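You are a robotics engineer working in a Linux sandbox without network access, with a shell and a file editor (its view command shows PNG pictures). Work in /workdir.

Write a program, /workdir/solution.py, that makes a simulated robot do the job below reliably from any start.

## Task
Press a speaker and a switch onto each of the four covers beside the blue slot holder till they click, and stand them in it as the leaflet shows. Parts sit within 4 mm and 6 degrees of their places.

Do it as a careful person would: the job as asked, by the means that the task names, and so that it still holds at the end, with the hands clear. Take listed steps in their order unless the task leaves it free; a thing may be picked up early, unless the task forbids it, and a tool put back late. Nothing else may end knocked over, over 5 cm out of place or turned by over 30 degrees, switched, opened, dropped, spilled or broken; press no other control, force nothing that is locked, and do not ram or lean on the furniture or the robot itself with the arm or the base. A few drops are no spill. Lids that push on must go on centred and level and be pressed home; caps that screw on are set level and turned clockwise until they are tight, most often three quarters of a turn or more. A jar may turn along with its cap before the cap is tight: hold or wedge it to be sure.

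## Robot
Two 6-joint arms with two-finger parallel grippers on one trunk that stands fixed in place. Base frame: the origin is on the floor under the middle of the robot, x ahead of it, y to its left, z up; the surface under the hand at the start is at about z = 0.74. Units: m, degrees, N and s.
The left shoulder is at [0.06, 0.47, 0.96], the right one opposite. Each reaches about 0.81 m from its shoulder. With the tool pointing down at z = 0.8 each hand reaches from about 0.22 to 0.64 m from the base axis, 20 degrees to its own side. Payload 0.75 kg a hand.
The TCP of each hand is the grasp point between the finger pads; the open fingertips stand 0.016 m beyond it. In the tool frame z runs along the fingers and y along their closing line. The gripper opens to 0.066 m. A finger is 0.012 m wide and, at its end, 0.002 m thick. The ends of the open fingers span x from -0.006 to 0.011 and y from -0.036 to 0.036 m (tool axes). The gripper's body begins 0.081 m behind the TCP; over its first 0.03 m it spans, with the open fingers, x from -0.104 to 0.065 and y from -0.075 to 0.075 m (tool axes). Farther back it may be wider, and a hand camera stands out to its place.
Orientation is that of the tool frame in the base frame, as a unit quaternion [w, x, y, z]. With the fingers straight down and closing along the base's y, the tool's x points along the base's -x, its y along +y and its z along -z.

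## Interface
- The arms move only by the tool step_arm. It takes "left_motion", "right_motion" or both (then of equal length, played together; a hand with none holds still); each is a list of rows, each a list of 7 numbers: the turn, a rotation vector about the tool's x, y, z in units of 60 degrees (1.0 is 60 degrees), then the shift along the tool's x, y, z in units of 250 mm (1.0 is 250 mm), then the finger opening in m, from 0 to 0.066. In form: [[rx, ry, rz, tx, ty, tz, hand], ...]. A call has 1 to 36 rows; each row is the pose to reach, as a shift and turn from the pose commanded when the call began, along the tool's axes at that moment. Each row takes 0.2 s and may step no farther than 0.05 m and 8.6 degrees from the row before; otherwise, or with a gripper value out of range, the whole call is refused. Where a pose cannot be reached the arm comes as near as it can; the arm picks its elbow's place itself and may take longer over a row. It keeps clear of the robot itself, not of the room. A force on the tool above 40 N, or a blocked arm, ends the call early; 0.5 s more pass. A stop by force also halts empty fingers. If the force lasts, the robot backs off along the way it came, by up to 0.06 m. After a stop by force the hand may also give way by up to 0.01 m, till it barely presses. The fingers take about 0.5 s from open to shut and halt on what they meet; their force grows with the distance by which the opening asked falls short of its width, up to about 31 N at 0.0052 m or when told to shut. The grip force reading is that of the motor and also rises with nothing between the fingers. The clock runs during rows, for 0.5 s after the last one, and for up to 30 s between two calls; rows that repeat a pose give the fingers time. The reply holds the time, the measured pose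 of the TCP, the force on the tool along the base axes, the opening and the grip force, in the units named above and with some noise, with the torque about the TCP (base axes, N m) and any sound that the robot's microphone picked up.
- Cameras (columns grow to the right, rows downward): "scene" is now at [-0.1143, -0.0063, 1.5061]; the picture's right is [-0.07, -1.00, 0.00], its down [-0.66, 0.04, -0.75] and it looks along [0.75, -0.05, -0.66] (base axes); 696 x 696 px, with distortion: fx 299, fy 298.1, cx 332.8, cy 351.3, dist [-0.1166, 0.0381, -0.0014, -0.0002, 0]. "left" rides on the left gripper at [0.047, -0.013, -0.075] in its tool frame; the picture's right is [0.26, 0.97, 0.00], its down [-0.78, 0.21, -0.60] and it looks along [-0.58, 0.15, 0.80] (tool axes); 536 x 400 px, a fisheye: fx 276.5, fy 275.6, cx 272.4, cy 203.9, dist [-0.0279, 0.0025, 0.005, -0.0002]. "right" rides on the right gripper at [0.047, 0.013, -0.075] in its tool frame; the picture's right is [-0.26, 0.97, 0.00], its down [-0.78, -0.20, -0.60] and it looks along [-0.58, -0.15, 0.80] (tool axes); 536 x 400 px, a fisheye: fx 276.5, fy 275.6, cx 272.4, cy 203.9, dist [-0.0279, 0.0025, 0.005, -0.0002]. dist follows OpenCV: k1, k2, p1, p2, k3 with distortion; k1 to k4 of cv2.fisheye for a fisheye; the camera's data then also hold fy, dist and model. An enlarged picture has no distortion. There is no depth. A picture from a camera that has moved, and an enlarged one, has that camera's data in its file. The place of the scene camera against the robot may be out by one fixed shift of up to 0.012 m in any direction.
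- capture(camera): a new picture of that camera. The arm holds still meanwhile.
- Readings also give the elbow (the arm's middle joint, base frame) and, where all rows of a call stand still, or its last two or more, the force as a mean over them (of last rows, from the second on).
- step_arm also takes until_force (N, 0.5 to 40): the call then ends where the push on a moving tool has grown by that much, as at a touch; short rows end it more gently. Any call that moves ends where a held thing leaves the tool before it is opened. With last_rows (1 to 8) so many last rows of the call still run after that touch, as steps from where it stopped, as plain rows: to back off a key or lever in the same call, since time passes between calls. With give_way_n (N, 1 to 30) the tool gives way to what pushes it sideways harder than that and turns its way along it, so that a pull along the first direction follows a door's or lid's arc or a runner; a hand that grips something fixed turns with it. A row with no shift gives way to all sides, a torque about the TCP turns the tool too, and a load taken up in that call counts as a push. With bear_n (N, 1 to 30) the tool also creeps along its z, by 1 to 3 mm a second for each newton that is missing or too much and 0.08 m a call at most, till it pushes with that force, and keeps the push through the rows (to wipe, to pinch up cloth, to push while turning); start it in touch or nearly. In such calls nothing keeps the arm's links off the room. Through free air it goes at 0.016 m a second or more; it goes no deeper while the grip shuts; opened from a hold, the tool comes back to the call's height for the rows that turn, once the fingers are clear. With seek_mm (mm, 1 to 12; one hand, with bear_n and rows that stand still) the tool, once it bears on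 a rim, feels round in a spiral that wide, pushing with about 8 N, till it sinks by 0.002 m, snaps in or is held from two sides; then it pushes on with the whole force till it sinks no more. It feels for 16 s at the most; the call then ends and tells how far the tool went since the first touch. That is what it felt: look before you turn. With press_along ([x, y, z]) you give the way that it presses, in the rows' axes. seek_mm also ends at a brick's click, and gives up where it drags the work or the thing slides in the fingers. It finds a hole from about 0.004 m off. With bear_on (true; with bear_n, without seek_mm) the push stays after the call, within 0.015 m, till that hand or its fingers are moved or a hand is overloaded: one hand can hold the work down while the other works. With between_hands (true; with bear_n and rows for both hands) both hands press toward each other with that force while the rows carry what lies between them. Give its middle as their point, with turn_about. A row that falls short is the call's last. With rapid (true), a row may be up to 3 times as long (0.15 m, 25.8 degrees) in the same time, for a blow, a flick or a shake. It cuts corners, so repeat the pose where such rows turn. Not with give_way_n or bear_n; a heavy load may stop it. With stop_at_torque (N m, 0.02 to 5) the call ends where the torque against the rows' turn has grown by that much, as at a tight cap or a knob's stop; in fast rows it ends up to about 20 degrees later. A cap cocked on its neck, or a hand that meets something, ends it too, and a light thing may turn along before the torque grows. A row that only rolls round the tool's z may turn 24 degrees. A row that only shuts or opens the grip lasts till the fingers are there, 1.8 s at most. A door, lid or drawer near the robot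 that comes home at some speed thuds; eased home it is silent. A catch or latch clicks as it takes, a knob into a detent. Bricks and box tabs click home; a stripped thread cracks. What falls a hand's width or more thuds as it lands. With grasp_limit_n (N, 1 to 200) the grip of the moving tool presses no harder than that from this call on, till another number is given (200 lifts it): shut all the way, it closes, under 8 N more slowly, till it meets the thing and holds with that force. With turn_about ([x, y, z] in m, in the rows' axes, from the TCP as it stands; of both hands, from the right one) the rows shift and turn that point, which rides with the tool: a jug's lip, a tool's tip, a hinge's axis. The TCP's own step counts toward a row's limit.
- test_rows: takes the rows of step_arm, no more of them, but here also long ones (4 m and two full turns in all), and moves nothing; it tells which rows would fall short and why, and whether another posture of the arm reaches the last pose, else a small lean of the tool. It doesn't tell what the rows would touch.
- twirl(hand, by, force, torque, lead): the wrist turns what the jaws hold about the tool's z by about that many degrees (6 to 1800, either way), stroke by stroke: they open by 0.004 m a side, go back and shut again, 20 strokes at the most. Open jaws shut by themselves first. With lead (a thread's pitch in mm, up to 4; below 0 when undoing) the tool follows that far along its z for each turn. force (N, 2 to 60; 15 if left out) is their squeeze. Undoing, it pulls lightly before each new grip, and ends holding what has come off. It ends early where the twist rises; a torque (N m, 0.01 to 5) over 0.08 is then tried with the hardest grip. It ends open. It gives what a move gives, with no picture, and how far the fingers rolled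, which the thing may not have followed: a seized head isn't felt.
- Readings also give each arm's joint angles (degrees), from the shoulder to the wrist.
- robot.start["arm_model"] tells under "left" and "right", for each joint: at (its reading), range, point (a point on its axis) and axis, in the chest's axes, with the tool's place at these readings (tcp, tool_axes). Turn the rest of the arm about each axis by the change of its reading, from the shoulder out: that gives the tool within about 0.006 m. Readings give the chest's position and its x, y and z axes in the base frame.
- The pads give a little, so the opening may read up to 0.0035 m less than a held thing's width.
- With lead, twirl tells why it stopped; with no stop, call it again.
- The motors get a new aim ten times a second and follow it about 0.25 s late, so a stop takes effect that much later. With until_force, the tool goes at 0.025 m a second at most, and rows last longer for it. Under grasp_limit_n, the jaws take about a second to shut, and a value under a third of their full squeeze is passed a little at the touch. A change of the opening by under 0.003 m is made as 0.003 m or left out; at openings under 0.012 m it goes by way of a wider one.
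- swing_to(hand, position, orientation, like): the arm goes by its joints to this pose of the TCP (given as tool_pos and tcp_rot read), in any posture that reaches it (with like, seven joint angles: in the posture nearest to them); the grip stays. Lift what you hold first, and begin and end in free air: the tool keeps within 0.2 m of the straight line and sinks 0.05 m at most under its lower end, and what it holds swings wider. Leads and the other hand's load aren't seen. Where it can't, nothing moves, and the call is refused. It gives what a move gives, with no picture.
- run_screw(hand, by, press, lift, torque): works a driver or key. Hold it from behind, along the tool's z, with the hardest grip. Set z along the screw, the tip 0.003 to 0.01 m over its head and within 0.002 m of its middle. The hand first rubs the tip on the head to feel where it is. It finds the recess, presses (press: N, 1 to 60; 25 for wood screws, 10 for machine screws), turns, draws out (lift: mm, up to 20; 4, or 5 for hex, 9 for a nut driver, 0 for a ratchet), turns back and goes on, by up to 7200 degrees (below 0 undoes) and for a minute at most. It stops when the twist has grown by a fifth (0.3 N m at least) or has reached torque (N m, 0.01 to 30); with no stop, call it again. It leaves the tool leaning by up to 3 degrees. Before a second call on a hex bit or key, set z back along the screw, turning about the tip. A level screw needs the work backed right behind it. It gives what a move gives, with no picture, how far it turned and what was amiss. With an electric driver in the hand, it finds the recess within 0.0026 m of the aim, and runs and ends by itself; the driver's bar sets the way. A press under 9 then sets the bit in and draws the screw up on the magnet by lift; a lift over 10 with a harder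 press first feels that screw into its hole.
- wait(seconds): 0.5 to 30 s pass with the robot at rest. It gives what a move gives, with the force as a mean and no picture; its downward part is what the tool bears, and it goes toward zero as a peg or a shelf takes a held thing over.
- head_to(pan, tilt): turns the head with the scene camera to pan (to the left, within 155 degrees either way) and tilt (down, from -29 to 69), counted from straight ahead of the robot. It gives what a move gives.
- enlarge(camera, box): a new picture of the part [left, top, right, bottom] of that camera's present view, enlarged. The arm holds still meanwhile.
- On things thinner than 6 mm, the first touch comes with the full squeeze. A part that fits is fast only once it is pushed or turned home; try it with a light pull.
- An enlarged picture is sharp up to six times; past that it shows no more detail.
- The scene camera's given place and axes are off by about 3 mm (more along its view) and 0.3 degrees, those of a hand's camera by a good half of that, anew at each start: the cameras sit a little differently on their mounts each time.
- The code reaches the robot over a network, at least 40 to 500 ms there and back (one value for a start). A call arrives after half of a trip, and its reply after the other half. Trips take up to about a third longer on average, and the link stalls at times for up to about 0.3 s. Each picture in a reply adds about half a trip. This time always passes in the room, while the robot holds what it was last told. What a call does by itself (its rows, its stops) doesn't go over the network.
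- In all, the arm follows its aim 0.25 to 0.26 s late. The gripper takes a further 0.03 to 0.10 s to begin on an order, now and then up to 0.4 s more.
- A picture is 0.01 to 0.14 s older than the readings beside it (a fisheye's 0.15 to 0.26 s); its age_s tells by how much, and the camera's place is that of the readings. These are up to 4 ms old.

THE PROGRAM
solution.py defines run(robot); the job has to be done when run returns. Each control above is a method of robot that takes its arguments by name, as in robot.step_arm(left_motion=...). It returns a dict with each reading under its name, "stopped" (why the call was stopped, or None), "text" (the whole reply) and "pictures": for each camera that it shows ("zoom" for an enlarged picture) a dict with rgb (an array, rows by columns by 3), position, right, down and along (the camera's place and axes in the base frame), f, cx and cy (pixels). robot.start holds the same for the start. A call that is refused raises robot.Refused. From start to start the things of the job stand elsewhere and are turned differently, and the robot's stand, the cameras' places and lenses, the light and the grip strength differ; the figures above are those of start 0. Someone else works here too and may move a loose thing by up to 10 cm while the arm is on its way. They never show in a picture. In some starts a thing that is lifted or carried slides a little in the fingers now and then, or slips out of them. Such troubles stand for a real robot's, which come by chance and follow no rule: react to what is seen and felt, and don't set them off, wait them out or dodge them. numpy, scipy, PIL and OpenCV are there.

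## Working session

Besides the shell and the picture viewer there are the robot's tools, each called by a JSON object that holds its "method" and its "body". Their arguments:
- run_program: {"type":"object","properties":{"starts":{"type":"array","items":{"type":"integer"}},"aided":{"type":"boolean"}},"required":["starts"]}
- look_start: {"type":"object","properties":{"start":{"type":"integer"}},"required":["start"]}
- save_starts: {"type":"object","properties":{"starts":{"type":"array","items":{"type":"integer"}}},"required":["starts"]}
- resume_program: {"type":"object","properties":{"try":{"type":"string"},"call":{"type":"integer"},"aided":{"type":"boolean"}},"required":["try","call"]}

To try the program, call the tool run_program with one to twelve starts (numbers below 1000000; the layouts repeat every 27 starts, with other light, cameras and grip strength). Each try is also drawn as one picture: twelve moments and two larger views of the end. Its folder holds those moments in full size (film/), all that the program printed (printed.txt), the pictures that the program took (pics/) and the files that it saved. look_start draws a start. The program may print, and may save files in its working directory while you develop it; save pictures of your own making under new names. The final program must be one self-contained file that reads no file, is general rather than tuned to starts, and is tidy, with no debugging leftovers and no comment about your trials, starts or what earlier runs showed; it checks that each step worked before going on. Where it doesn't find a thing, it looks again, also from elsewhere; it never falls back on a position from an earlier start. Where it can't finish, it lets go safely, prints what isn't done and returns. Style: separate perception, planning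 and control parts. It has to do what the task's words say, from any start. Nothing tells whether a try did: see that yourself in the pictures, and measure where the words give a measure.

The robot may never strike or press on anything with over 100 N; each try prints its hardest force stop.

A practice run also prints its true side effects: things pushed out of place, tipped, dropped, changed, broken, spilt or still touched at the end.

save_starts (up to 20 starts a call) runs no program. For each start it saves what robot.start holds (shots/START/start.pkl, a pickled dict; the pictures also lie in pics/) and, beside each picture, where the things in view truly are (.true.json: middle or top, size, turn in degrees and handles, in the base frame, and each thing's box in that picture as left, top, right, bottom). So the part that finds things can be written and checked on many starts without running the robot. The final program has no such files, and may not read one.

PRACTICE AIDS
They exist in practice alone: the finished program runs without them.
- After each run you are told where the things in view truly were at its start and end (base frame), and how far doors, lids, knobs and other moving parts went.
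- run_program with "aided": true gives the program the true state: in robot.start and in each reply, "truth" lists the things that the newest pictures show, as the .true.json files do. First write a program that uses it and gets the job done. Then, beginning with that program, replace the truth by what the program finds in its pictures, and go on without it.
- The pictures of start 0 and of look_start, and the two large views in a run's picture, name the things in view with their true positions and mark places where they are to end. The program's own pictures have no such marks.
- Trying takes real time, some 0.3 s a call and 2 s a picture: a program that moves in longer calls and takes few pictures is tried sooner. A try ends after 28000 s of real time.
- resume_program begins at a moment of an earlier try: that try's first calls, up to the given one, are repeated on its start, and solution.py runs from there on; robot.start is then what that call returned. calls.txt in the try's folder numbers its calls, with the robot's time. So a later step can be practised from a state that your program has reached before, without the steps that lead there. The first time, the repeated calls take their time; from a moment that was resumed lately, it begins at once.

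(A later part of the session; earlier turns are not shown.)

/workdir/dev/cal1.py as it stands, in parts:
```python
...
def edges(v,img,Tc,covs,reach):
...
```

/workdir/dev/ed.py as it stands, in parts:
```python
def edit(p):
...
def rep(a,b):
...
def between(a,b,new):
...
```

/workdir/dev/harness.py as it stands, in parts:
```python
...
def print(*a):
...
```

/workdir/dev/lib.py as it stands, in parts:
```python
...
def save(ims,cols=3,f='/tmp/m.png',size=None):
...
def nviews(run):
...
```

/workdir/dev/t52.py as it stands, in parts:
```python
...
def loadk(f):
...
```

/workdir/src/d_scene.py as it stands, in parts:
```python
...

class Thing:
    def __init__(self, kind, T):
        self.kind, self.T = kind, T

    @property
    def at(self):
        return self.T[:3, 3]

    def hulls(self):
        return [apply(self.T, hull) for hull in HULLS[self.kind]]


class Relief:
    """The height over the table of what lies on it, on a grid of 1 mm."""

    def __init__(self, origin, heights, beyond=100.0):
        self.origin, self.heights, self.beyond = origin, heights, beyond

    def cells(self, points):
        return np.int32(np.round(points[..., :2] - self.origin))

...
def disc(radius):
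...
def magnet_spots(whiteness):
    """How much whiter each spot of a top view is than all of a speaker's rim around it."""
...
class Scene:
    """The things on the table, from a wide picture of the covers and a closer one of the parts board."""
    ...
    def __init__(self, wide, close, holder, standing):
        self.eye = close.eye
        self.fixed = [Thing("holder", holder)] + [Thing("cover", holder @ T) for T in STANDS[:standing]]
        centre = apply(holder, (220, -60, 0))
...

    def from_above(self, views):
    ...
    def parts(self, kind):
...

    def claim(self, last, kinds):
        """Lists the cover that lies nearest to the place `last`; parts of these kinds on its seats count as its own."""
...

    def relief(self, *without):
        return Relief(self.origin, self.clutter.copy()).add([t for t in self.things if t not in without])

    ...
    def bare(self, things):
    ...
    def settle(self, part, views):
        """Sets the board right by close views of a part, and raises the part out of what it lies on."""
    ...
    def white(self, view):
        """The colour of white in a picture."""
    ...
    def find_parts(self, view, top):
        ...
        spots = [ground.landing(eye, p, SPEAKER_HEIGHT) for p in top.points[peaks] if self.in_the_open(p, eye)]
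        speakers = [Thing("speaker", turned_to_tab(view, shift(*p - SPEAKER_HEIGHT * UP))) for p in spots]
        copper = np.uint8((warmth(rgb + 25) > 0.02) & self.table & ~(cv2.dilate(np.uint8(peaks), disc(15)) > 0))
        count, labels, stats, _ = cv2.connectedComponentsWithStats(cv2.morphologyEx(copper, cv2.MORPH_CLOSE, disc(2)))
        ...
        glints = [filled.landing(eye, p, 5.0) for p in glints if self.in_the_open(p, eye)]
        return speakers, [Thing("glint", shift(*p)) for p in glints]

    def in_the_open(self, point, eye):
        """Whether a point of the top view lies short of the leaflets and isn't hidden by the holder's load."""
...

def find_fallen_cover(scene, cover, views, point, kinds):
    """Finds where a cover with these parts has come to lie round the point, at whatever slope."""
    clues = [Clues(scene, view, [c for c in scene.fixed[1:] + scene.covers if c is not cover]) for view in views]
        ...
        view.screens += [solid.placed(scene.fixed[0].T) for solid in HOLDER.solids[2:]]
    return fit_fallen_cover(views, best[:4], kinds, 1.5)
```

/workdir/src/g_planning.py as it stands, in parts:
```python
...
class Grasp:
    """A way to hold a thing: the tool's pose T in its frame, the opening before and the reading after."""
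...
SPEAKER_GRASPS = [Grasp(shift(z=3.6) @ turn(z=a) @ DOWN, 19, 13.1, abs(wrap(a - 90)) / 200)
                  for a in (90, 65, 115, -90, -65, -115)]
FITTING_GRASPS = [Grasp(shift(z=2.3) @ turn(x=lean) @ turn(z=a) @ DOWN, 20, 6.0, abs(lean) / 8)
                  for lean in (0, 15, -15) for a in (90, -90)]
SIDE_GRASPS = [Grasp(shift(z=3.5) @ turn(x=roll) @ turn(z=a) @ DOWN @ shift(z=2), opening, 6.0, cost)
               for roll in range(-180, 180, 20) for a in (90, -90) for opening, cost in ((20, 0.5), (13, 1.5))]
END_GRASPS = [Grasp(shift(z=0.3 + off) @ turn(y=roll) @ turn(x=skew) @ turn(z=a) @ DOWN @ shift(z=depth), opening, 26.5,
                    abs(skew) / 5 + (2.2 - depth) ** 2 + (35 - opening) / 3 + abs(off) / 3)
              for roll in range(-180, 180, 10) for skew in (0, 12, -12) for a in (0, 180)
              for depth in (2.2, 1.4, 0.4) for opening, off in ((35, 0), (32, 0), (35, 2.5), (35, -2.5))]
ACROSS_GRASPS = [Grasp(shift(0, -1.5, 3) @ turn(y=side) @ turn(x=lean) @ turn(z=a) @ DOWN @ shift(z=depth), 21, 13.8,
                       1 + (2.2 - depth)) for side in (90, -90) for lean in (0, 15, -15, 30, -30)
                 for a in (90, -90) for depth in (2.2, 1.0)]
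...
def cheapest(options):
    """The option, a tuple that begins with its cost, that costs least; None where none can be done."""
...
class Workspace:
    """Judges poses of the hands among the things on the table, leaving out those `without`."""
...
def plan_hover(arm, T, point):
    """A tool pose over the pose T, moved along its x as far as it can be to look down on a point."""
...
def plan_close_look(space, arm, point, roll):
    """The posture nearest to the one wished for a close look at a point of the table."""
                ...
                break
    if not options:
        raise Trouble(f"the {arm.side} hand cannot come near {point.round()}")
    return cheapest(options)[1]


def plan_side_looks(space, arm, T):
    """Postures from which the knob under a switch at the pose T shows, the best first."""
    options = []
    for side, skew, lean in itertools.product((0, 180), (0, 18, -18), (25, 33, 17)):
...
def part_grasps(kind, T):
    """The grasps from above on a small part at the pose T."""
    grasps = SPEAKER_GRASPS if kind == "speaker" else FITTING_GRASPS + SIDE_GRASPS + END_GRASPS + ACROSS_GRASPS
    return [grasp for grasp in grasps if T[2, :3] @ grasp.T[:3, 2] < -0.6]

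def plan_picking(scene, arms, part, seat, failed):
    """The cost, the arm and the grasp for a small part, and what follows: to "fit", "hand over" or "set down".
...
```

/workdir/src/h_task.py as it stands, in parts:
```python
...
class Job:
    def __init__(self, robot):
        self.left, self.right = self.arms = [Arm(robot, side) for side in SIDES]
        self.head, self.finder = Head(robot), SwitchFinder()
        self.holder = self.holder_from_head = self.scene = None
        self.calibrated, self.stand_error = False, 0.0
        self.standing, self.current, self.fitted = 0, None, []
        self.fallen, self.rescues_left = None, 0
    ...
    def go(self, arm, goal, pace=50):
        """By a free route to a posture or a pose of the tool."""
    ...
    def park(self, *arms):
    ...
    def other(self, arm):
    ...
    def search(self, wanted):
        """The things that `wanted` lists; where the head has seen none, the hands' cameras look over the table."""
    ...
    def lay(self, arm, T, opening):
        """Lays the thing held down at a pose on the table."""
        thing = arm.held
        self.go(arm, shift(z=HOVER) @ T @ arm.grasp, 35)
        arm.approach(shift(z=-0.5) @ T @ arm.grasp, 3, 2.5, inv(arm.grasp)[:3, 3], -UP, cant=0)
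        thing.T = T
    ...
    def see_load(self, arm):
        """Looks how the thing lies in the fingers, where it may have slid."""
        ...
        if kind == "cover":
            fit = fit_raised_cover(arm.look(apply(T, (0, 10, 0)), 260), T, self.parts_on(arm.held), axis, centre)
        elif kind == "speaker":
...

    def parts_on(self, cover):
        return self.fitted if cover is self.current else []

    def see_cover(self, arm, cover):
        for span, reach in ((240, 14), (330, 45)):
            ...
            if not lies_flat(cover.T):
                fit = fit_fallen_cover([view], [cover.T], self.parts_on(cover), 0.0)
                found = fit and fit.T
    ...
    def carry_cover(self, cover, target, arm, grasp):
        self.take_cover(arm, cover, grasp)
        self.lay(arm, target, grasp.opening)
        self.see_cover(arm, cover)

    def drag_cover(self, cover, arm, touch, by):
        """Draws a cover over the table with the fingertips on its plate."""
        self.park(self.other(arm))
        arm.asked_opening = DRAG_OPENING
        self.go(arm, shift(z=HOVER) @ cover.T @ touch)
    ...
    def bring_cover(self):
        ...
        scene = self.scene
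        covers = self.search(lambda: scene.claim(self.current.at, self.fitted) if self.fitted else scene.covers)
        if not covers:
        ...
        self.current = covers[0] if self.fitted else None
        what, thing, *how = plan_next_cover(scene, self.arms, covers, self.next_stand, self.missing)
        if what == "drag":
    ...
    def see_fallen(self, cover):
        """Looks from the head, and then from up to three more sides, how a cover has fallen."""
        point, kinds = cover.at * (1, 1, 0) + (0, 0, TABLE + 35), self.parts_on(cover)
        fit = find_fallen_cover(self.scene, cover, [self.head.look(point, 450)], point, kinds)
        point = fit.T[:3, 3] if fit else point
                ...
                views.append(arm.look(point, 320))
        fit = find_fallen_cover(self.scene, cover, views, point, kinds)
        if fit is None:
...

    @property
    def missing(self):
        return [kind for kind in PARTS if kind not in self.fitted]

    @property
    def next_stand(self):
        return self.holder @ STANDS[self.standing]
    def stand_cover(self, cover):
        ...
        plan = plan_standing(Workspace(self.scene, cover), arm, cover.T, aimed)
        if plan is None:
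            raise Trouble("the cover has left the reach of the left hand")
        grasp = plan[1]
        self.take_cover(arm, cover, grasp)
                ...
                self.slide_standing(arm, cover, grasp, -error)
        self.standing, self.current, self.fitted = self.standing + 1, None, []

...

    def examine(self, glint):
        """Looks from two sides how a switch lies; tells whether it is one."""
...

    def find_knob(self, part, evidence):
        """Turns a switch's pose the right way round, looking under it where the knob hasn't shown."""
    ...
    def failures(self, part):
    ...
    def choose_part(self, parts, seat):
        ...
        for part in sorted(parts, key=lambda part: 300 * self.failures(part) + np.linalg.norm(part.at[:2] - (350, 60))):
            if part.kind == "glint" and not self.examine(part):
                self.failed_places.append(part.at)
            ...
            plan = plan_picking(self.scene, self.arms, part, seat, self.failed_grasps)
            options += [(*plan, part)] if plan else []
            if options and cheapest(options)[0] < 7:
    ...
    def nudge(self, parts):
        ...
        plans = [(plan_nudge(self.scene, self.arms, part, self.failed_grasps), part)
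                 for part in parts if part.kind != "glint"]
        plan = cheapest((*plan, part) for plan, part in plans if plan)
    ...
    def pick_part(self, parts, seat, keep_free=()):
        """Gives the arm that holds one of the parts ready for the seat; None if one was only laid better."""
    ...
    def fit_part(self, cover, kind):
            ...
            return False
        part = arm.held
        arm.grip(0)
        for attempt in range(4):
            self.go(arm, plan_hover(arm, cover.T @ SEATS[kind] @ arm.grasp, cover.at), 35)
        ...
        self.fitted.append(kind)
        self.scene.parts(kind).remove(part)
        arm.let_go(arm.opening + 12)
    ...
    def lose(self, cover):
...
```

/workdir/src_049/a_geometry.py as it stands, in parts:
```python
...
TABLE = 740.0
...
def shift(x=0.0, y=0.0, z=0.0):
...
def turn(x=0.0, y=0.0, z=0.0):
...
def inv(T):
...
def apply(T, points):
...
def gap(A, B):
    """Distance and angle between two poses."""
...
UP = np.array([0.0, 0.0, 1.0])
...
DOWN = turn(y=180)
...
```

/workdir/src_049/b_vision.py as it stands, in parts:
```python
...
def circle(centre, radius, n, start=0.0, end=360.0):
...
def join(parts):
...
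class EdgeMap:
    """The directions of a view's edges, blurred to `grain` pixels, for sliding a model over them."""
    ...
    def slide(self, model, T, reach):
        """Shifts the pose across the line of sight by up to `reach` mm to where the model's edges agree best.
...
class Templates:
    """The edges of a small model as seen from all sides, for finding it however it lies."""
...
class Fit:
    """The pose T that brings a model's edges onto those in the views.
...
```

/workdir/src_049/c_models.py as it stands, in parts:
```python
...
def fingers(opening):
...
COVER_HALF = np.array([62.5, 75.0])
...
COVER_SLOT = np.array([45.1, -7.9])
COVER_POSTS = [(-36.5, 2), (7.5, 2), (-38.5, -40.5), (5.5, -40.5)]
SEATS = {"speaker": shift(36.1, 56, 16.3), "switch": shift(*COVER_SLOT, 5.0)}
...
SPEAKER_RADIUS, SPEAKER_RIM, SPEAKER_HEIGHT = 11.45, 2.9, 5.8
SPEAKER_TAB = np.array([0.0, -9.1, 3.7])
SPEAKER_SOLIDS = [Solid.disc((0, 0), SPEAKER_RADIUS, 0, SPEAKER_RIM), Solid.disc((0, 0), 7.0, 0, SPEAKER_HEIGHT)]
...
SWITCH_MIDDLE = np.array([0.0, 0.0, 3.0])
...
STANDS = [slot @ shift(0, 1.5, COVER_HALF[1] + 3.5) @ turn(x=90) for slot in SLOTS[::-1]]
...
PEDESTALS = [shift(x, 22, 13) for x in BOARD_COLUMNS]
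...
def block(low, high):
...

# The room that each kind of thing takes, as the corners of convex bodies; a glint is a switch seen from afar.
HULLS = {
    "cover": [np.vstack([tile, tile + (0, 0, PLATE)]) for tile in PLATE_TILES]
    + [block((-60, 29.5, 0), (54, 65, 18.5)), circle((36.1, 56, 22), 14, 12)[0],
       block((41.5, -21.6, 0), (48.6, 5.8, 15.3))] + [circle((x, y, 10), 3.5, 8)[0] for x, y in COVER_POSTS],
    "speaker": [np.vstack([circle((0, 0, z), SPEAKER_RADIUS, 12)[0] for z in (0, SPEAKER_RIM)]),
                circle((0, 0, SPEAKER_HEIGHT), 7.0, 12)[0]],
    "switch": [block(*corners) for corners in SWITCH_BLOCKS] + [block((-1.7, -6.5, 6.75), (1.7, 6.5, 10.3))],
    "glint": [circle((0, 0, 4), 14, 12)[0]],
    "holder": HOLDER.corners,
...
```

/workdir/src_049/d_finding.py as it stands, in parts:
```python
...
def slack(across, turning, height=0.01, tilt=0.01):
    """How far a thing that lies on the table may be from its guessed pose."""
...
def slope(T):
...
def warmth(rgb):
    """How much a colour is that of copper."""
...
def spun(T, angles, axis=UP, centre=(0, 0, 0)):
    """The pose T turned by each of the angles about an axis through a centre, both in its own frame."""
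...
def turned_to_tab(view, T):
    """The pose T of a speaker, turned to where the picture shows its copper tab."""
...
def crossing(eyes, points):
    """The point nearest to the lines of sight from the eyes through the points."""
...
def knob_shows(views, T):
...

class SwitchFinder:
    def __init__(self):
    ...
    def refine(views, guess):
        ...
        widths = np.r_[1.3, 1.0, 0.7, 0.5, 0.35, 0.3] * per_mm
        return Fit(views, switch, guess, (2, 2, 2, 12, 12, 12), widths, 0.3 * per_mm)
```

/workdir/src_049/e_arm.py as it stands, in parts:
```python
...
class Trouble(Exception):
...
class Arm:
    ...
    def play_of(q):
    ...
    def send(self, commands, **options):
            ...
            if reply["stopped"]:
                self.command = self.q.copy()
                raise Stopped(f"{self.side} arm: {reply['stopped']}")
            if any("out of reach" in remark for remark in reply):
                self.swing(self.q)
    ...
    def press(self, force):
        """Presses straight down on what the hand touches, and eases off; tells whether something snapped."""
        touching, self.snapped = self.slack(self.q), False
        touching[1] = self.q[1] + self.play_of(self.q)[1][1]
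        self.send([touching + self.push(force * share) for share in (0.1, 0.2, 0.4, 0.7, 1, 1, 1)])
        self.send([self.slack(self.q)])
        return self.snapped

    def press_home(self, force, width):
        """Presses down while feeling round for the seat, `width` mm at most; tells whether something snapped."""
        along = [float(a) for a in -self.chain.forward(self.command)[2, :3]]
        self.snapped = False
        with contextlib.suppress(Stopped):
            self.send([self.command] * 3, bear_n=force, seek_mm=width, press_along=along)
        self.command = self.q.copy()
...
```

```bash
cd /workdir; grep -E "SURVEY|EXAMINE|find " runs/049_start16/log.txt | head -12 | cut -c1-420; python3 - <<'E'
exec(open('/workdir/dev/lib.py').read())
V=nviews('049_start16'); N=[n for n,v in V.items() if v.h=='scene' and 38<n<58]; print(N)
save([cv2.imread('runs/049_start16/v%d.png'%n)[:,:,::-1] for n in N[-2:]],2)
E
```

```text
[13 12s] SURVEY 0 [] (cover<[ 532.  -110.7  740. ] -89> cover<[ 363.  -122.8  740. ] -85> cover<[ 367.9 -307.9  740. ] -120> cover<[ 567.8 -262.   740. ] 177>) (board<[345.5  75.  740. ] -91>) speakers [366.  20. 753.] [367.  57. 753.] [369.  92. 753.] [369. 129. 753.] switches [ 579. -307.  764.] [ 561. -291.  751.] [ 532. -290.  748.] [414. -23. 745.] [304.  38. 751.] [250.  40. 745.] [305. 106. 751.]
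[41 54s] SURVEY 0 [] (cover<[ 364.8 -120.   740. ] -85> cover<[ 369.6 -305.   740. ] -120> cover<[ 533.7 -107.8  740. ] -89> cover<[ 569.6 -259.2  740. ] 177>) (board<[347.2  77.9 740. ] -91>) speakers [368.  24. 753.] [368.  60. 753.] [370.  96. 753.] [370. 131. 753.] switches [ 593. -306.  764.] [ 566. -289.  752.] [ 532. -287.  747.] [415. -20. 745.] [306.  41. 751.] [252.  43. 745.] [307. 109. 751.]
[76 111s] EXAMINE glint<[305.7  40.8 751. ] 0>
[80 116s]    find 78 80 0.60 376 [-0.91  0.76 -4.16] z [-0.58 -0.82  0.  ] y [-0.82  0.58 -0.  ] knob 1.29
[80 116s] EXAMINE -> True cpu 6.8
[150 241s] SURVEY 1 [] (cover<[ 369.6 -305.   740. ] -120> cover<[ 533.8 -107.8  740. ] -89> cover<[ 569.6 -259.2  740. ] 177> cover<[663.3  62.5 740. ] -90>) (board<[347.2  77.9 740. ] -91>) speakers [368.  24. 753.] [370.  96. 753.] [370. 131. 753.] switches [ 417. -307.  764.] [ 580. -304.  764.] [ 559. -300.  764.] [415. -20. 745.] [252.  43. 745.] [307. 109. 751.]
[160 259s] SURVEY 1 [] (cover<[ 369.6 -305.   740. ] -120> cover<[ 495.7 -108.6  740. ] -89> cover<[ 569.6 -259.2  740. ] 177> cover<[663.2  62.5 740. ] -90>) (board<[347.2  77.9 740. ] -91>) speakers [368.  24. 753.] [370.  96. 753.] [370. 131. 753.] switches [ 528. -286.  747.] [ 545. -287.  747.] [415. -20. 745.] [252.  43. 745.] [307. 109. 751.]
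[195 318s] EXAMINE glint<[306.6 108.7 751. ] 0>
[199 324s]    find 197 199 0.70 437 [-1.36 -2.36 -4.24] z [-0.63  0.77  0.01] y [ 0.77  0.63 -0.01] knob 1.71
[199 324s] EXAMINE -> True cpu 8.6
[277 470s] SURVEY 2 [] (cover<[ 495.6 -108.6  740. ] -89> cover<[ 569.6 -259.2  740. ] 177> cover<[617.2  60.4 740. ] -90>) (board<[347.2  77.9 740. ] -91>) speakers [370.  96. 753.] [370. 131. 753.] switches [ 535. -288.  748.] [415. -20. 745.] [252.  43. 745.]
[312 529s] EXAMINE glint<[251.8  43.3 745. ] 0>
[40, 41]
```

View /tmp/m.png

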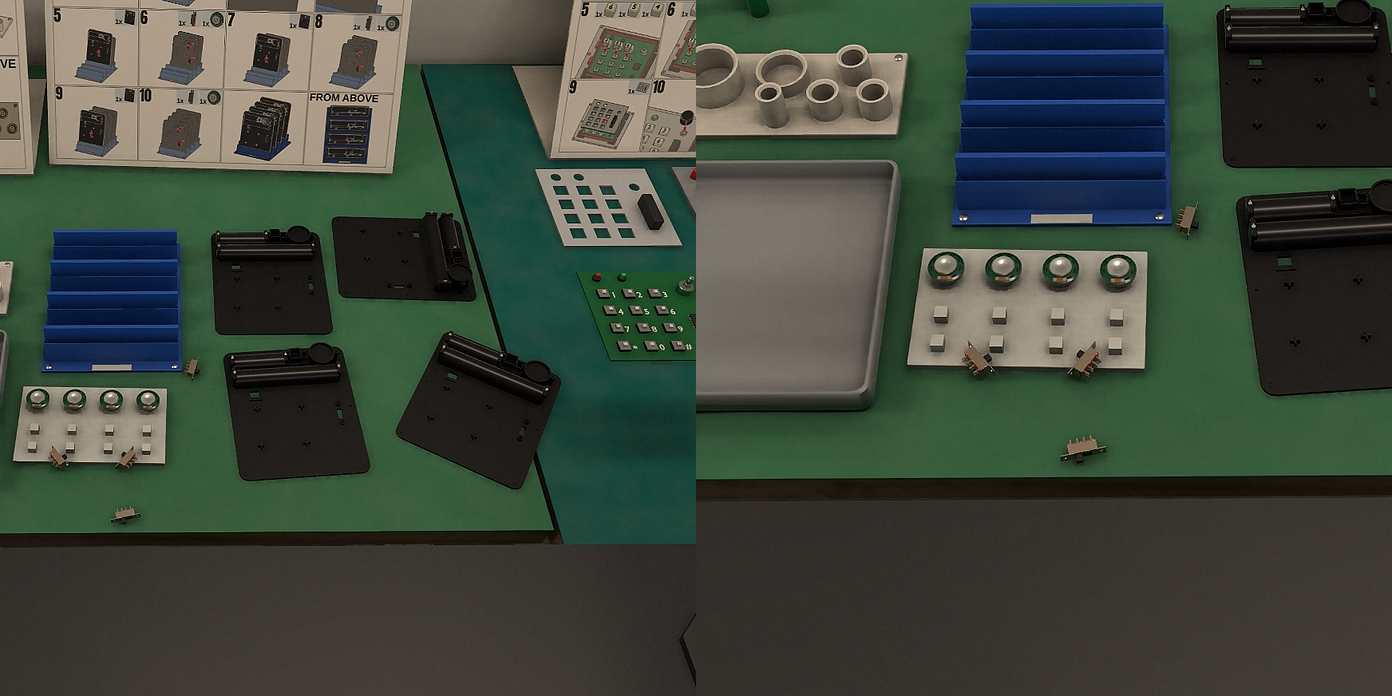

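```bash
cd /workdir; cat > dev/t61.py <<'E'
_s=open('/workdir/dev/t52.py').read().split("if __name__")[0]; exec(_s)
import re
def comps(self,view,top):
    ground, eye = self.bare(self.covers + self.boards), view.eye
    rgb = cv2.GaussianBlur(top.rgb, (0, 0), 1) * np.float32(200 / self.white(view))
    magnets = magnet_spots(rgb.min(-1) / 200)
    peaks = (magnets == cv2.dilate(magnets, disc(10))) & (magnets > 0.2) & self.table
    copper = np.uint8((warmth(rgb + 25) > 0.02) & self.table & ~(cv2.dilate(np.uint8(peaks), disc(15)) > 0))
    count, labels, stats, _ = cv2.connectedComponentsWithStats(cv2.morphologyEx(copper, cv2.MORPH_CLOSE, disc(2)))
    out=[]
    for k in range(1,count):
        p=top.points[labels == k].mean(0)
        if stats[k, cv2.CC_STAT_AREA] >= 40 and stats[k, 2:4].max() <= 45 and self.in_the_open(p,eye):
            on=any((abs(apply(inv(c.T),p)[:2])<COVER_HALF+10).all() for c in self.covers)
            out.append('%s%d/%d/%.2f'%('*' if on else '',stats[k,4],np.percentile(rgb[labels==k][:,0],80),np.percentile(warmth(rgb+25)[labels==k],80)))
    return out
for d in sorted(glob.glob('/workdir/runs/049_start*')+glob.glob('/workdir/runs/051_start*')):
    run=d.split('/')[-1]; V=nviews(run); L=open(d+'/log.txt').read()
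    N=[(int(a),int(b)) for a,b in re.findall(r'\[(\d+) \d+s\] SURVEY (\d)',L)][1:]
    job,_=loadk(run+'/'+sorted([f for f in os.listdir(d) if f[0]=='k'],key=lambda f:int(f[1:-4]))[0][:-4])
    out=[]
    for n,st in N[:8:2] if '051' in run else N[:3:2]:
        s=Scene(V[n-1],V[n],job.holder,st); out.append(' '.join(comps(s,V[n],s.from_above([V[n-1],V[n]]))))
    print(run[2:],' | '.join(out))
E
python3 dev/t61.py
```

```text
9_start10 113/137/0.06 110/135/0.06 125/90/0.03 122/128/0.06 | 110/134/0.06 116/127/0.06
9_start11 197/110/0.05 121/155/0.06 248/151/0.19 199/125/0.05 | 244/147/0.18 187/118/0.05
9_start12 111/149/0.05 245/150/0.18 240/148/0.18 101/141/0.05 | 249/146/0.18 101/141/0.05
9_start13 245/160/0.19 134/164/0.07 247/154/0.19 152/172/0.06 | 133/159/0.07 149/166/0.06
9_start14 240/165/0.18 200/112/0.06 125/164/0.06 235/152/0.19 | 125/156/0.06 239/143/0.18
9_start15 112/159/0.06 241/148/0.19 126/143/0.07 159/137/0.11 | 138/153/0.09 124/140/0.07 161/134/0.10
9_start16 *70/22/0.02 *81/25/0.02 *64/23/0.02 113/141/0.06 201/155/0.08 102/166/0.05 182/147/0.08 | *56/21/0.02 *69/22/0.02 112/140/0.06 103/165/0.05 189/147/0.08
9_start17 111/163/0.06 134/147/0.08 211/110/0.04 243/146/0.19 | *306/143/0.18 190/106/0.04 244/145/0.19
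9_start18 142/171/0.08 144/155/0.09 242/140/0.09 142/149/0.09 | 141/168/0.08 248/137/0.09
9_start19 121/148/0.06 241/147/0.19 169/135/0.06 148/105/0.14 | 122/145/0.06 148/106/0.14
9_start8 103/224/0.02 133/165/0.07 219/130/0.08 145/79/0.06 108/117/0.06 | 220/130/0.08 152/90/0.05 109/118/0.06
9_start9 244/152/0.20 131/153/0.07 248/145/0.19 140/125/0.06 | 242/152/0.20 132/152/0.07 242/145/0.19 138/127/0.06
1_start27 116/159/0.06 235/154/0.19 113/150/0.06 124/139/0.08 | 115/157/0.06 242/152/0.18 112/148/0.06 126/138/0.08 | 232/151/0.18 111/148/0.06 124/137/0.08 | 237/150/0.18 112/149/0.06 124/138/0.08
1_start28 155/150/0.09 237/149/0.18 155/143/0.10 171/123/0.06 | 152/149/0.09 236/151/0.18 153/143/0.10 165/125/0.06 | 154/148/0.09 155/144/0.10 167/125/0.06 | *300/145/0.06 155/144/0.10 173/130/0.06
1_start29 *70/36/0.03 122/156/0.07 117/148/0.06 259/146/0.19 144/141/0.08 | 125/155/0.07 115/145/0.06 256/145/0.19 143/140/0.08 | *380/134/0.19 124/153/0.06 114/146/0.06 144/139/0.08 | 126/152/0.06 111/144/0.05 139/137/0.08
1_start30 100/142/0.05 150/136/0.09 98/130/0.05 170/134/0.06 | 100/141/0.05 151/135/0.09 96/130/0.06 169/133/0.06 | *383/125/0.16 151/134/0.08 101/129/0.06 169/132/0.06 | 151/134/0.09 99/129/0.06 169/132/0.06
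1_start36 239/153/0.18 127/154/0.07 239/151/0.19 149/123/0.06 | *238/114/0.06 245/151/0.18 245/150/0.19 149/123/0.06 | *329/137/0.17 *235/116/0.06 244/150/0.19 150/123/0.06 | *95/97/0.04 241/150/0.19 147/121/0.06
1_start42 127/165/0.06 244/151/0.19 128/139/0.07 160/128/0.11 | 114/174/0.05 238/151/0.18 128/141/0.07 157/129/0.11 | 114/169/0.06 *317/137/0.17 123/138/0.07 158/126/0.11 | 113/168/0.05 127/137/0.07 156/126/0.11
```

```bash
cd /workdir; cp -r src src_051; cat dev/ed.py; python3 - <<'E'
exec(open('/workdir/dev/ed.py').read())
edit('src/c_models.py')
rep('''COVER_POSTS = [(-36.5, 2), (7.5, 2), (-38.5, -40.5), (5.5, -40.5)]''','''COVER_POSTS = [(-36.5, 2, 10), (7.5, 2, 10), (-38.5, -40.5, 10), (5.5, -40.5, 10), (45.1, 3.2, 8), (45.1, -19, 8)]''')
rep('''SPEAKER_TAB = np.array([0.0, -9.1, 3.7])''','''SPEAKER_TAB, SPEAKER_MIDDLE = np.array([0.0, -9.1, 3.7]), np.array([0.0, 0.0, 3.0])''')
rep('''# The room that each kind of thing takes, as the corners of convex bodies; a glint is a switch seen from afar.''','''# The room that each kind of thing takes, as the corners of convex bodies.''')
rep('''    + [block((-60, 29.5, 0), (54, 65, 18.5)), circle((36.1, 56, 22), 14, 12)[0],
       block((41.5, -21.6, 0), (48.6, 5.8, 15.3))] + [circle((x, y, 10), 3.5, 8)[0] for x, y in COVER_POSTS],''','''    + [block((-60, 29.5, 0), (54, 65, 18.5)), circle((36.1, 56, 19), 14, 12)[0]]
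    + [circle(top, 3.5, 8)[0] for top in COVER_POSTS],''')
rep('''    "glint": [circle''','''    "glimpse": [circle''')
edit('src/d_scene.py')
between('class Thing:','class Relief:','''class Thing:
    """A thing at the pose T, with the kinds of parts fitted to it. Of a mere glimpse only the place is known."""

    def __init__(self, kind, T, fitted=(), glimpse=False):
        self.kind, self.T, self.fitted, self.glimpse = kind, T, list(fitted), glimpse

    @property
    def at(self):
        return self.T[:3, 3]

    def hulls(self):
        hulls = HULLS["glimpse" if self.glimpse else self.kind]
        hulls = hulls + [apply(SEATS[kind], hull) for kind in self.fitted for hull in HULLS[kind]]
        return [apply(self.T, hull) for hull in hulls]

    def lies_on(self, cover, margin=0.0):
        return (np.abs(apply(inv(cover.T), self.at)[:2]) < COVER_HALF + margin).all()


''')
rep('''[Thing("cover", holder @ T) for T in STANDS[:standing]]''','''[Thing("cover", holder @ T, SEATS) for T in STANDS[:standing]]''')
between('    def claim(self','    def relief(','''    def claim(self, earlier):
        """Lists the cover nearest to where one lay earlier; the parts fitted to that are not loose ones."""
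        near = sorted((cover for cover in self.covers if np.linalg.norm((cover.at - earlier.at)[:2]) < 115),
                      key=lambda cover: np.linalg.norm(cover.at - earlier.at))[:1]
        for cover in near:
            cover.fitted = earlier.fitted
            for kind in cover.fitted:
                self.parts(kind)[:] = [part for part in self.parts(kind)
                                       if np.linalg.norm(apply(inv(cover.T @ SEATS[kind]), part.at)[:2]) > 14]
        return near

''')
rep('''        speakers = [Thing("speaker", turned_to_tab(view, shift(*p - SPEAKER_HEIGHT * UP))) for p in spots]
        copper = np.uint8((warmth(rgb + 25) > 0.02) & self.table & ~(cv2.dilate(np.uint8(peaks), disc(15)) > 0))''','''        poses = [turned_to_tab(view, shift(*p - SPEAKER_HEIGHT * UP)) for p in spots]
        speakers = [Thing("speaker", T, glimpse=not self.on_pedestal(T)) for T in poses]
        copper = (warmth(rgb + 25) > 0.02) & (rgb[..., 0] > 45) & self.table
        copper = np.uint8(copper & (cv2.dilate(np.uint8(peaks), disc(15)) == 0))''')
rep('''        return speakers, [Thing("glint", shift(*p)) for p in glints]
''','''        return speakers, [Thing("switch", shift(*p), glimpse=True) for p in glints]

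    def on_pedestal(self, T):
        return any(gap(board.T @ pedestal, T)[0] < 4 for board in self.boards for pedestal in PEDESTALS)
''')
rep('''def find_fallen_cover(scene, cover, views, point, kinds):
    """Finds where a cover with these parts has come to lie round the point, at whatever slope."""''','''def find_fallen_cover(scene, cover, views, point):
    """Finds where a cover has come to lie round the point, at whatever slope."""''')
rep('''best[:4], kinds, 1.5)''','''best[:4], cover.fitted, 1.5)''')
edit('src/d_finding.py')
between('class SwitchFinder:','        return Fit(views, switch, guess, (2, 2','''class PartFinder:
    """Finds a speaker or a switch, however it lies, from two views."""

    def __init__(self, model, middle):
        self.model, self.middle, self.templates = model, middle, Templates(model, middle, 16, 0.6)

    def find(self, views, point, reach):
        """The part whose middle lies within `reach` mm of the point."""
        eyes = np.array([view.eye for view in views])
        maps = [EdgeMap(view, 0.5 * view.f[0] / np.linalg.norm(point - view.eye)) for view in views]
        guesses = []
        for view in views:
            for T in self.templates.search(view, point, reach, 30):
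                (a, A), (b, B) = (edges.slide(self.model, T, 1 if edges.view is view else 5) for edges in maps)
                middle = crossing(eyes, [apply(A, self.middle), apply(B, self.middle)])
                guesses.append((a + b, shift(*middle - apply(T, self.middle)) @ T))
        guesses.sort(key=lambda guess: -guess[0])
        T = self.best(views, [T for _, T in guesses[:6]]).T
        if self.model is speaker:
            return self.best(views, [turned_to_tab(view, T) for view in views])
        T = self.best(views, spun(T, (-20, -10, 0, 10, 20), (0, 1, 0), self.middle)).T
        return self.refine(views, max((T, T @ turn(z=180)), key=lambda T: knob_shows(views, T)))

    def best(self, views, guesses):
        return max((self.refine(views, T) for T in guesses), key=lambda fit: fit.share * fit.hits ** 0.5)

    def refine(self, views, guess):
        per_mm = views[0].f[0] / np.linalg.norm(guess[:3, 3] - views[0].eye)
        widths = np.r_[1.3, 1.0, 0.7, 0.5, 0.35, 0.3] * per_mm
''')
rep('return Fit(views, switch, guess, (2, 2','return Fit(views, self.model, guess, (2, 2')
edit('src/g_planning.py')
rep('''FITTING_GRASPS = [''','''MAGNET_GRASPS = [Grasp(shift(z=3.6) @ turn(z=a) @ DOWN, opening, 13.1, cost)
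                 for a in range(0, 360, 20) for opening, cost in ((19, 0.5), (16.5, 1.5))]
FITTING_GRASPS = [''')
rep('''    grasps = SPEAKER_GRASPS if kind == "speaker" else FITTING_GRASPS + SIDE_GRASPS + END_GRASPS + ACROSS_GRASPS
''','''    grasps = (SPEAKER_GRASPS + MAGNET_GRASPS if kind == "speaker"
              else FITTING_GRASPS + SIDE_GRASPS + END_GRASPS + ACROSS_GRASPS)
''')
rep('''    if not options:
        raise Trouble(f"the {arm.side} hand cannot come near {point.round()}")
    return cheapest(options)[1]''','''    return cheapest(options)[1] if options else None''')
rep('''    return cheapest(options)




def nudged''','''    return cheapest(options)


def nudged''')
edit('src/e_arm.py')
rep('''        """Presses straight down on what the hand touches, and eases off; tells whether something snapped."""
        touching, self.snapped = self.slack(self.q), False
        touching[1] = self.q[1] + self.play_of(self.q)[1][1]
        self.send([touching + self.push(force * share) for share in (0.1, 0.2, 0.4, 0.7, 1, 1, 1)])
        self.send([self.slack(self.q)])
        return self.snapped
''','''        """Presses straight down on what the hand touches, and eases off."""
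        touching = self.slack(self.q)
        touching[1] = self.q[1] + self.play_of(self.q)[1][1]
        with contextlib.suppress(Stopped):
            self.send([touching + self.push(force * share) for share in (0.1, 0.2, 0.4, 0.7, 1, 1, 1)])
        self.send([self.slack(self.q)])
''')
rep('''`width` mm at most; tells whether something snapped."""''','''`width` mm at most."""''')
rep('''        self.snapped = False
        with contextlib.suppress(Stopped):
            self.send([self.command] * 3''','''        with contextlib.suppress(Stopped):
            self.send([self.command] * 3''')
rep('''        self.command = self.q.copy()
        return self.snapped
''','''        self.command = self.q.copy()
''')
edit('src/h_task.py')
rep('''        self.head, self.finder = Head(robot), SwitchFinder()
''','''        self.head = Head(robot)
        self.finders = {"speaker": PartFinder(speaker, SPEAKER_MIDDLE), "switch": PartFinder(switch, SWITCH_MIDDLE)}
''')
rep('''self.standing, self.current, self.fitted = 0, None, []''','''self.standing, self.current = 0, None''')
rep('''        """Lays the thing held down at a pose on the table."""''','''        """Lays the thing held down at a pose on the table, which it meets early if it has slid in the fingers."""''')
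rep('''        arm.approach(shift(z=-0.5) @ T @ arm.grasp, 3, 2.5, inv(arm.grasp)[:3, 3], -UP, cant=0)''','''        arm.gets_to(shift(z=-0.5) @ T @ arm.grasp, 3, 8, inv(arm.grasp)[:3, 3], -UP, cant=0)''')
rep('T, self.parts_on(arm.held), axis','T, arm.held.fitted, axis')
rep('''    def parts_on(self, cover):
        return self.fitted if cover is self.current else []

''','')
rep('[cover.T], self.parts_on(cover), 0.0)','[cover.T], cover.fitted, 0.0)')
rep('''        self.lay(arm, target, grasp.opening)
        self.see_cover(arm, cover)
''','''        self.lay(arm, target, grasp.opening)
        try:
            self.see_cover(arm, cover)
        except Trouble:
            self.lose(cover)
            raise
''')
between('        covers = self.search(lambda: scene.claim','        what, thing, *how','''        covers = self.search(lambda: scene.claim(self.current) if self.fitted else scene.covers)
        if not covers:
            raise Trouble("the next cover is not to be seen")
        self.current = covers[0] if self.fitted else None
        strays = [part for part in scene.speakers + scene.switches
                  if self.failures(part) < 3 and any(part.lies_on(cover, 2) for cover in covers)]
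        if strays:
            self.pick_part(strays, None)
            return None
''')
rep('''        point, kinds = cover.at * (1, 1, 0) + (0, 0, TABLE + 35), self.parts_on(cover)''','''        point = cover.at * (1, 1, 0) + (0, 0, TABLE + 35)''')
rep('450)], point, kinds)','450)], point)')
rep('views, point, kinds)','views, point)')
rep('''    @property
    def missing(self):''','''    @property
    def fitted(self):
        return self.current.fitted if self.current else []

    @property
    def missing(self):''')
rep('self.standing, self.current, self.fitted = self.standing + 1, None, []','self.standing, self.current = self.standing + 1, None')
between('    def examine(self, glint):','    def find_knob(','''    def examine(self, part):
        """Looks from two sides how a part lies that was only glimpsed; tells whether it is one."""
        arm = min(self.arms, key=lambda arm: np.linalg.norm(part.at - arm.shoulder) - 120 * arm.sign)
        point = part.at + (SPEAKER_MIDDLE if part.kind == "speaker" else 0)
        self.park(self.other(arm))
        arm.asked_opening = 50
        for rolls in ((20, -50), (-20, 55)):
            views = []
            for roll in rolls:
                q = plan_close_look(Workspace(self.scene), arm, point, roll)
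                if q is None:
                    return False
                self.go(arm, q)
                views.append(arm.look(point, 64))
            fit = self.finders[part.kind].find(views, point, 9)
            if fit.share > (0.5 if part.kind == "switch" else 0.35) and fit.hits > 120:
                part.glimpse, part.T = False, fit.T
                self.scene.settle(part, views)
                if part.kind == "switch":
                    self.find_knob(part, knob_shows(views, fit.T))
                return True
        return False

''')
between('            if part.kind == "glint" and not self.examine','            options += [(*plan, part)]','''            if (part.glimpse or self.failures(part) and part.kind == "speaker") and not self.examine(part):
                self.failed_places.append(part.at)
                continue
            dark_behind = part.kind == "switch" and any(part.lies_on(cover, 12) for cover in self.scene.covers)
            plan = plan_picking(self.scene, self.arms, part, None if dark_behind else seat, self.failed_grasps)
''')
rep('''for part in parts if part.kind != "glint"]''','''for part in parts if not part.glimpse]''')
rep('''        if plan is None:
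            raise Trouble("no part can be picked")''','''        if plan is None:
            self.failed_places += [part.at for part in parts if not part.glimpse]
            raise Trouble("no part can be picked")''')
between('        part = arm.held\n        arm.grip(0)\n','        self.scene.parts(kind).remove(part)','''        part, arm.snapped = arm.held, False
        arm.grip(0)
        for attempt in range(4):
            self.go(arm, plan_hover(arm, cover.T @ SEATS[kind] @ arm.grasp, cover.at), 35)
            self.see_load(arm)
            self.see_cover(arm, cover)
            T = cover.T @ SEATS[kind] @ arm.grasp
            arm.move(shift(z=25) @ T, pace=25)
            if arm.gets_to(shift(z=1.5) @ T, 0.8, 2.5, inv(arm.grasp)[:3, 3], -UP):
                arm.press(22)
                if attempt and not arm.snapped:
                    arm.press_home(20, 3)
            if arm.snapped:
                break
            arm.move(shift(z=25) @ arm.tool, pace=15)
            arm.swing(arm.q)
        else:
            raise Trouble(f"the {kind} does not snap in")
        cover.fitted.append(kind)
''')
E
grep -n "glint" src/*.py | head; grep -n "heard\|SOUND" runs/049_start10/log.txt | head -5; grep -h SOUND runs/04[6-9]*/log.txt runs/05*/log.txt | cut -d' ' -f3- | sort | uniq -c
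```

```text
def edit(p):
    global s,path
    path='/workdir/'+p; s=open(path).read()
def rep(a,b):
    global s
    assert s.count(a)==1,(a,s.count(a)); s=s.replace(a,b); open(path,'w').write(s)
def between(a,b,new):
    global s
    assert s.count(a)==1,(a,s.count(a)); i=s.index(a); j=s.index(b,i+1) if b else len(s); s=s[:i]+new+s[j:]; open(path,'w').write(s)
src/d_scene.py:159:        glints = [top.points[labels == k].mean(0) for k in range(1, count)
src/d_scene.py:162:        glints = [filled.landing(eye, p, 5.0) for p in glints if self.in_the_open(p, eye)]
src/d_scene.py:163:        return speakers, [Thing("switch", shift(*p), glimpse=True) for p in glints]
93:[74 127s] SOUND snap
160:[117 225s] SOUND snap
259:[181 343s] SOUND snap
338:[230 466s] SOUND snap
443:[300 598s] SOUND snap
      1 SOUND pop
    113 SOUND snap
      7 SOUND thud
      1 SOUND thud, thud
```

```bash
cd /workdir; grep -l "SOUND pop" runs/*/log.txt; f=$(grep -l "SOUND pop" runs/*/log.txt | tail -1); grep -B14 -A14 "SOUND pop" $f | cut -c1-190; cat dev/x40.py; cat mk.sh
```

```text
runs/051_start36/log.txt
[417 797s]   grip right (0,) -> 6.00 sag [0.  0.1 0.5]
[418 802s]   go right [358. -40. 808.] err [ 0.3  0.7 -0.8] [-0.1 -0.1  0. ] q [54. 44. 71.  3. 65. 62.]
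[419 802s]      TRUE silver power switch [353. -38. 792.] 79.00 2 [0.784, 0.8]
[419 802s]    fit 419 switch 0.68 102 off [-0.1  0.1 -0.6 -1.8  0.2 -0. ] tilt 2
[420 802s]      TRUE bare safe cover [353. -85. 749.] 79.00 0 [0.74, 0.759]
[420 802s]    fit 420 lying_cover 0.94 102 off [ 0.6 -1.1  0.2 -0.1 -0.1 -0.1]
[421 806s]   go right [375. -43. 789.] err [-0.4  0.3 -0.8] [-0.3 -0.1 -0. ] q [52. 47. 68.  4. 66. 59.]
[422 808s]   go right [376. -44. 777.] err [0.6 0.5 1.4] [-0.  -0.2 -0. ] q [51. 46. 73.  8. 59. 56.]
[423 810s]     settle right [0.6 0.4 0.5] F [-2.  -3.8 -0.9]
[423 810s]    approach right 0.80 2.50 calls 2 err [0.6 0.4 0.5] own [ 0.5 -0.5  0.5]
[424 812s] SOUND snap
[424 812s]     pushed [-0.8 -0.7 -3.4 -0.5  0.3  0.3] F [ 1.26  5.13 19.03] True
[425 813s]     pushed [ 0.4 -1.2 -2.2 -0.6  0.2  0.4] F [-5.2 -5.7 -1.3] True
[425 813s]   PUSH right True
[426 814s] SOUND pop
[426 814s]   grip right (18.0,) -> 17.80 sag [0.1 0.5 0.8]
[427 816s]   go right [377. -42. 809.] err [0.9 1.2 1.3] [ 0.3 -0.3  0.1] q [52. 45. 67.  4. 68. 59.]
[428 817s] FIT_PART -> True cpu 29.8
[428 817s] kept k428 advance
[429 821s]   go right [ 328. -472.  963.] err [ 0.2  0.7 -1.1] [ 0.1 -0.1 -0.1] q [  0. -14. 124.   0.  70.   0.]
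[432 822s] SURVEY 1 ['speaker', 'switch'] (cover<[ 405.  -266.4  740. ] -90> cover<[ 623.  -146.5  740. ] -88> cover<[354.6 -84.2 740. ] 78> cover<[716.8  60.8 740. ] -89>) (board<[390.8  54
[432 822s] plan_next_cover -> (bring cover<[354.6 -84.2 740. ] 78> <[354.6 -84.2 740. ] 78> None None) cpu 0.8
[432 822s] kept k432 stand_cover
[432 822s] STAND_COVER cover<[354.6 -84.2 740. ] 78>
[432 822s] TAKE_COVER left cover<[354.6 -84.2 740. ] 78> G(w34.4 o54 t12 c0.5)
[433 829s]   go left [307. -84. 825.] err [-0.4  1.5 -3. ] [ 0.2  0.  -0.1] q [ 62.  55.  49.  10.  69. 140.]
[434 831s]   go left [307. -84. 785.] err [-1.8  2.4 -4.5] [ 0.6  0.4 -0.2] q [ 62.  58.  50.  11.  65. 140.]
[435 831s]      TRUE bare safe cover [354. -84. 749.] 79.00 0 [0.74, 0.759]
[435 831s]    fit 435 lying_cover 0.79 98 off [-0.4 -1.1 -0.4 -0.  -0.1  0.1]
LIMIT.update(troubles=5,time=600,set_downs=5)
K={8:'049_start8/k483',15:'049_start15/k422'}
def experiment(robot):
    job,what=restore(robot,K[startno()]); job.work(); job.finish()
cat /workdir/src/*.py /workdir/dev/harness.py /workdir/dev/$1.py > /workdir/solution.py; python3 -m py_compile /workdir/solution.py
python3 /workdir/dev/lint.py
```

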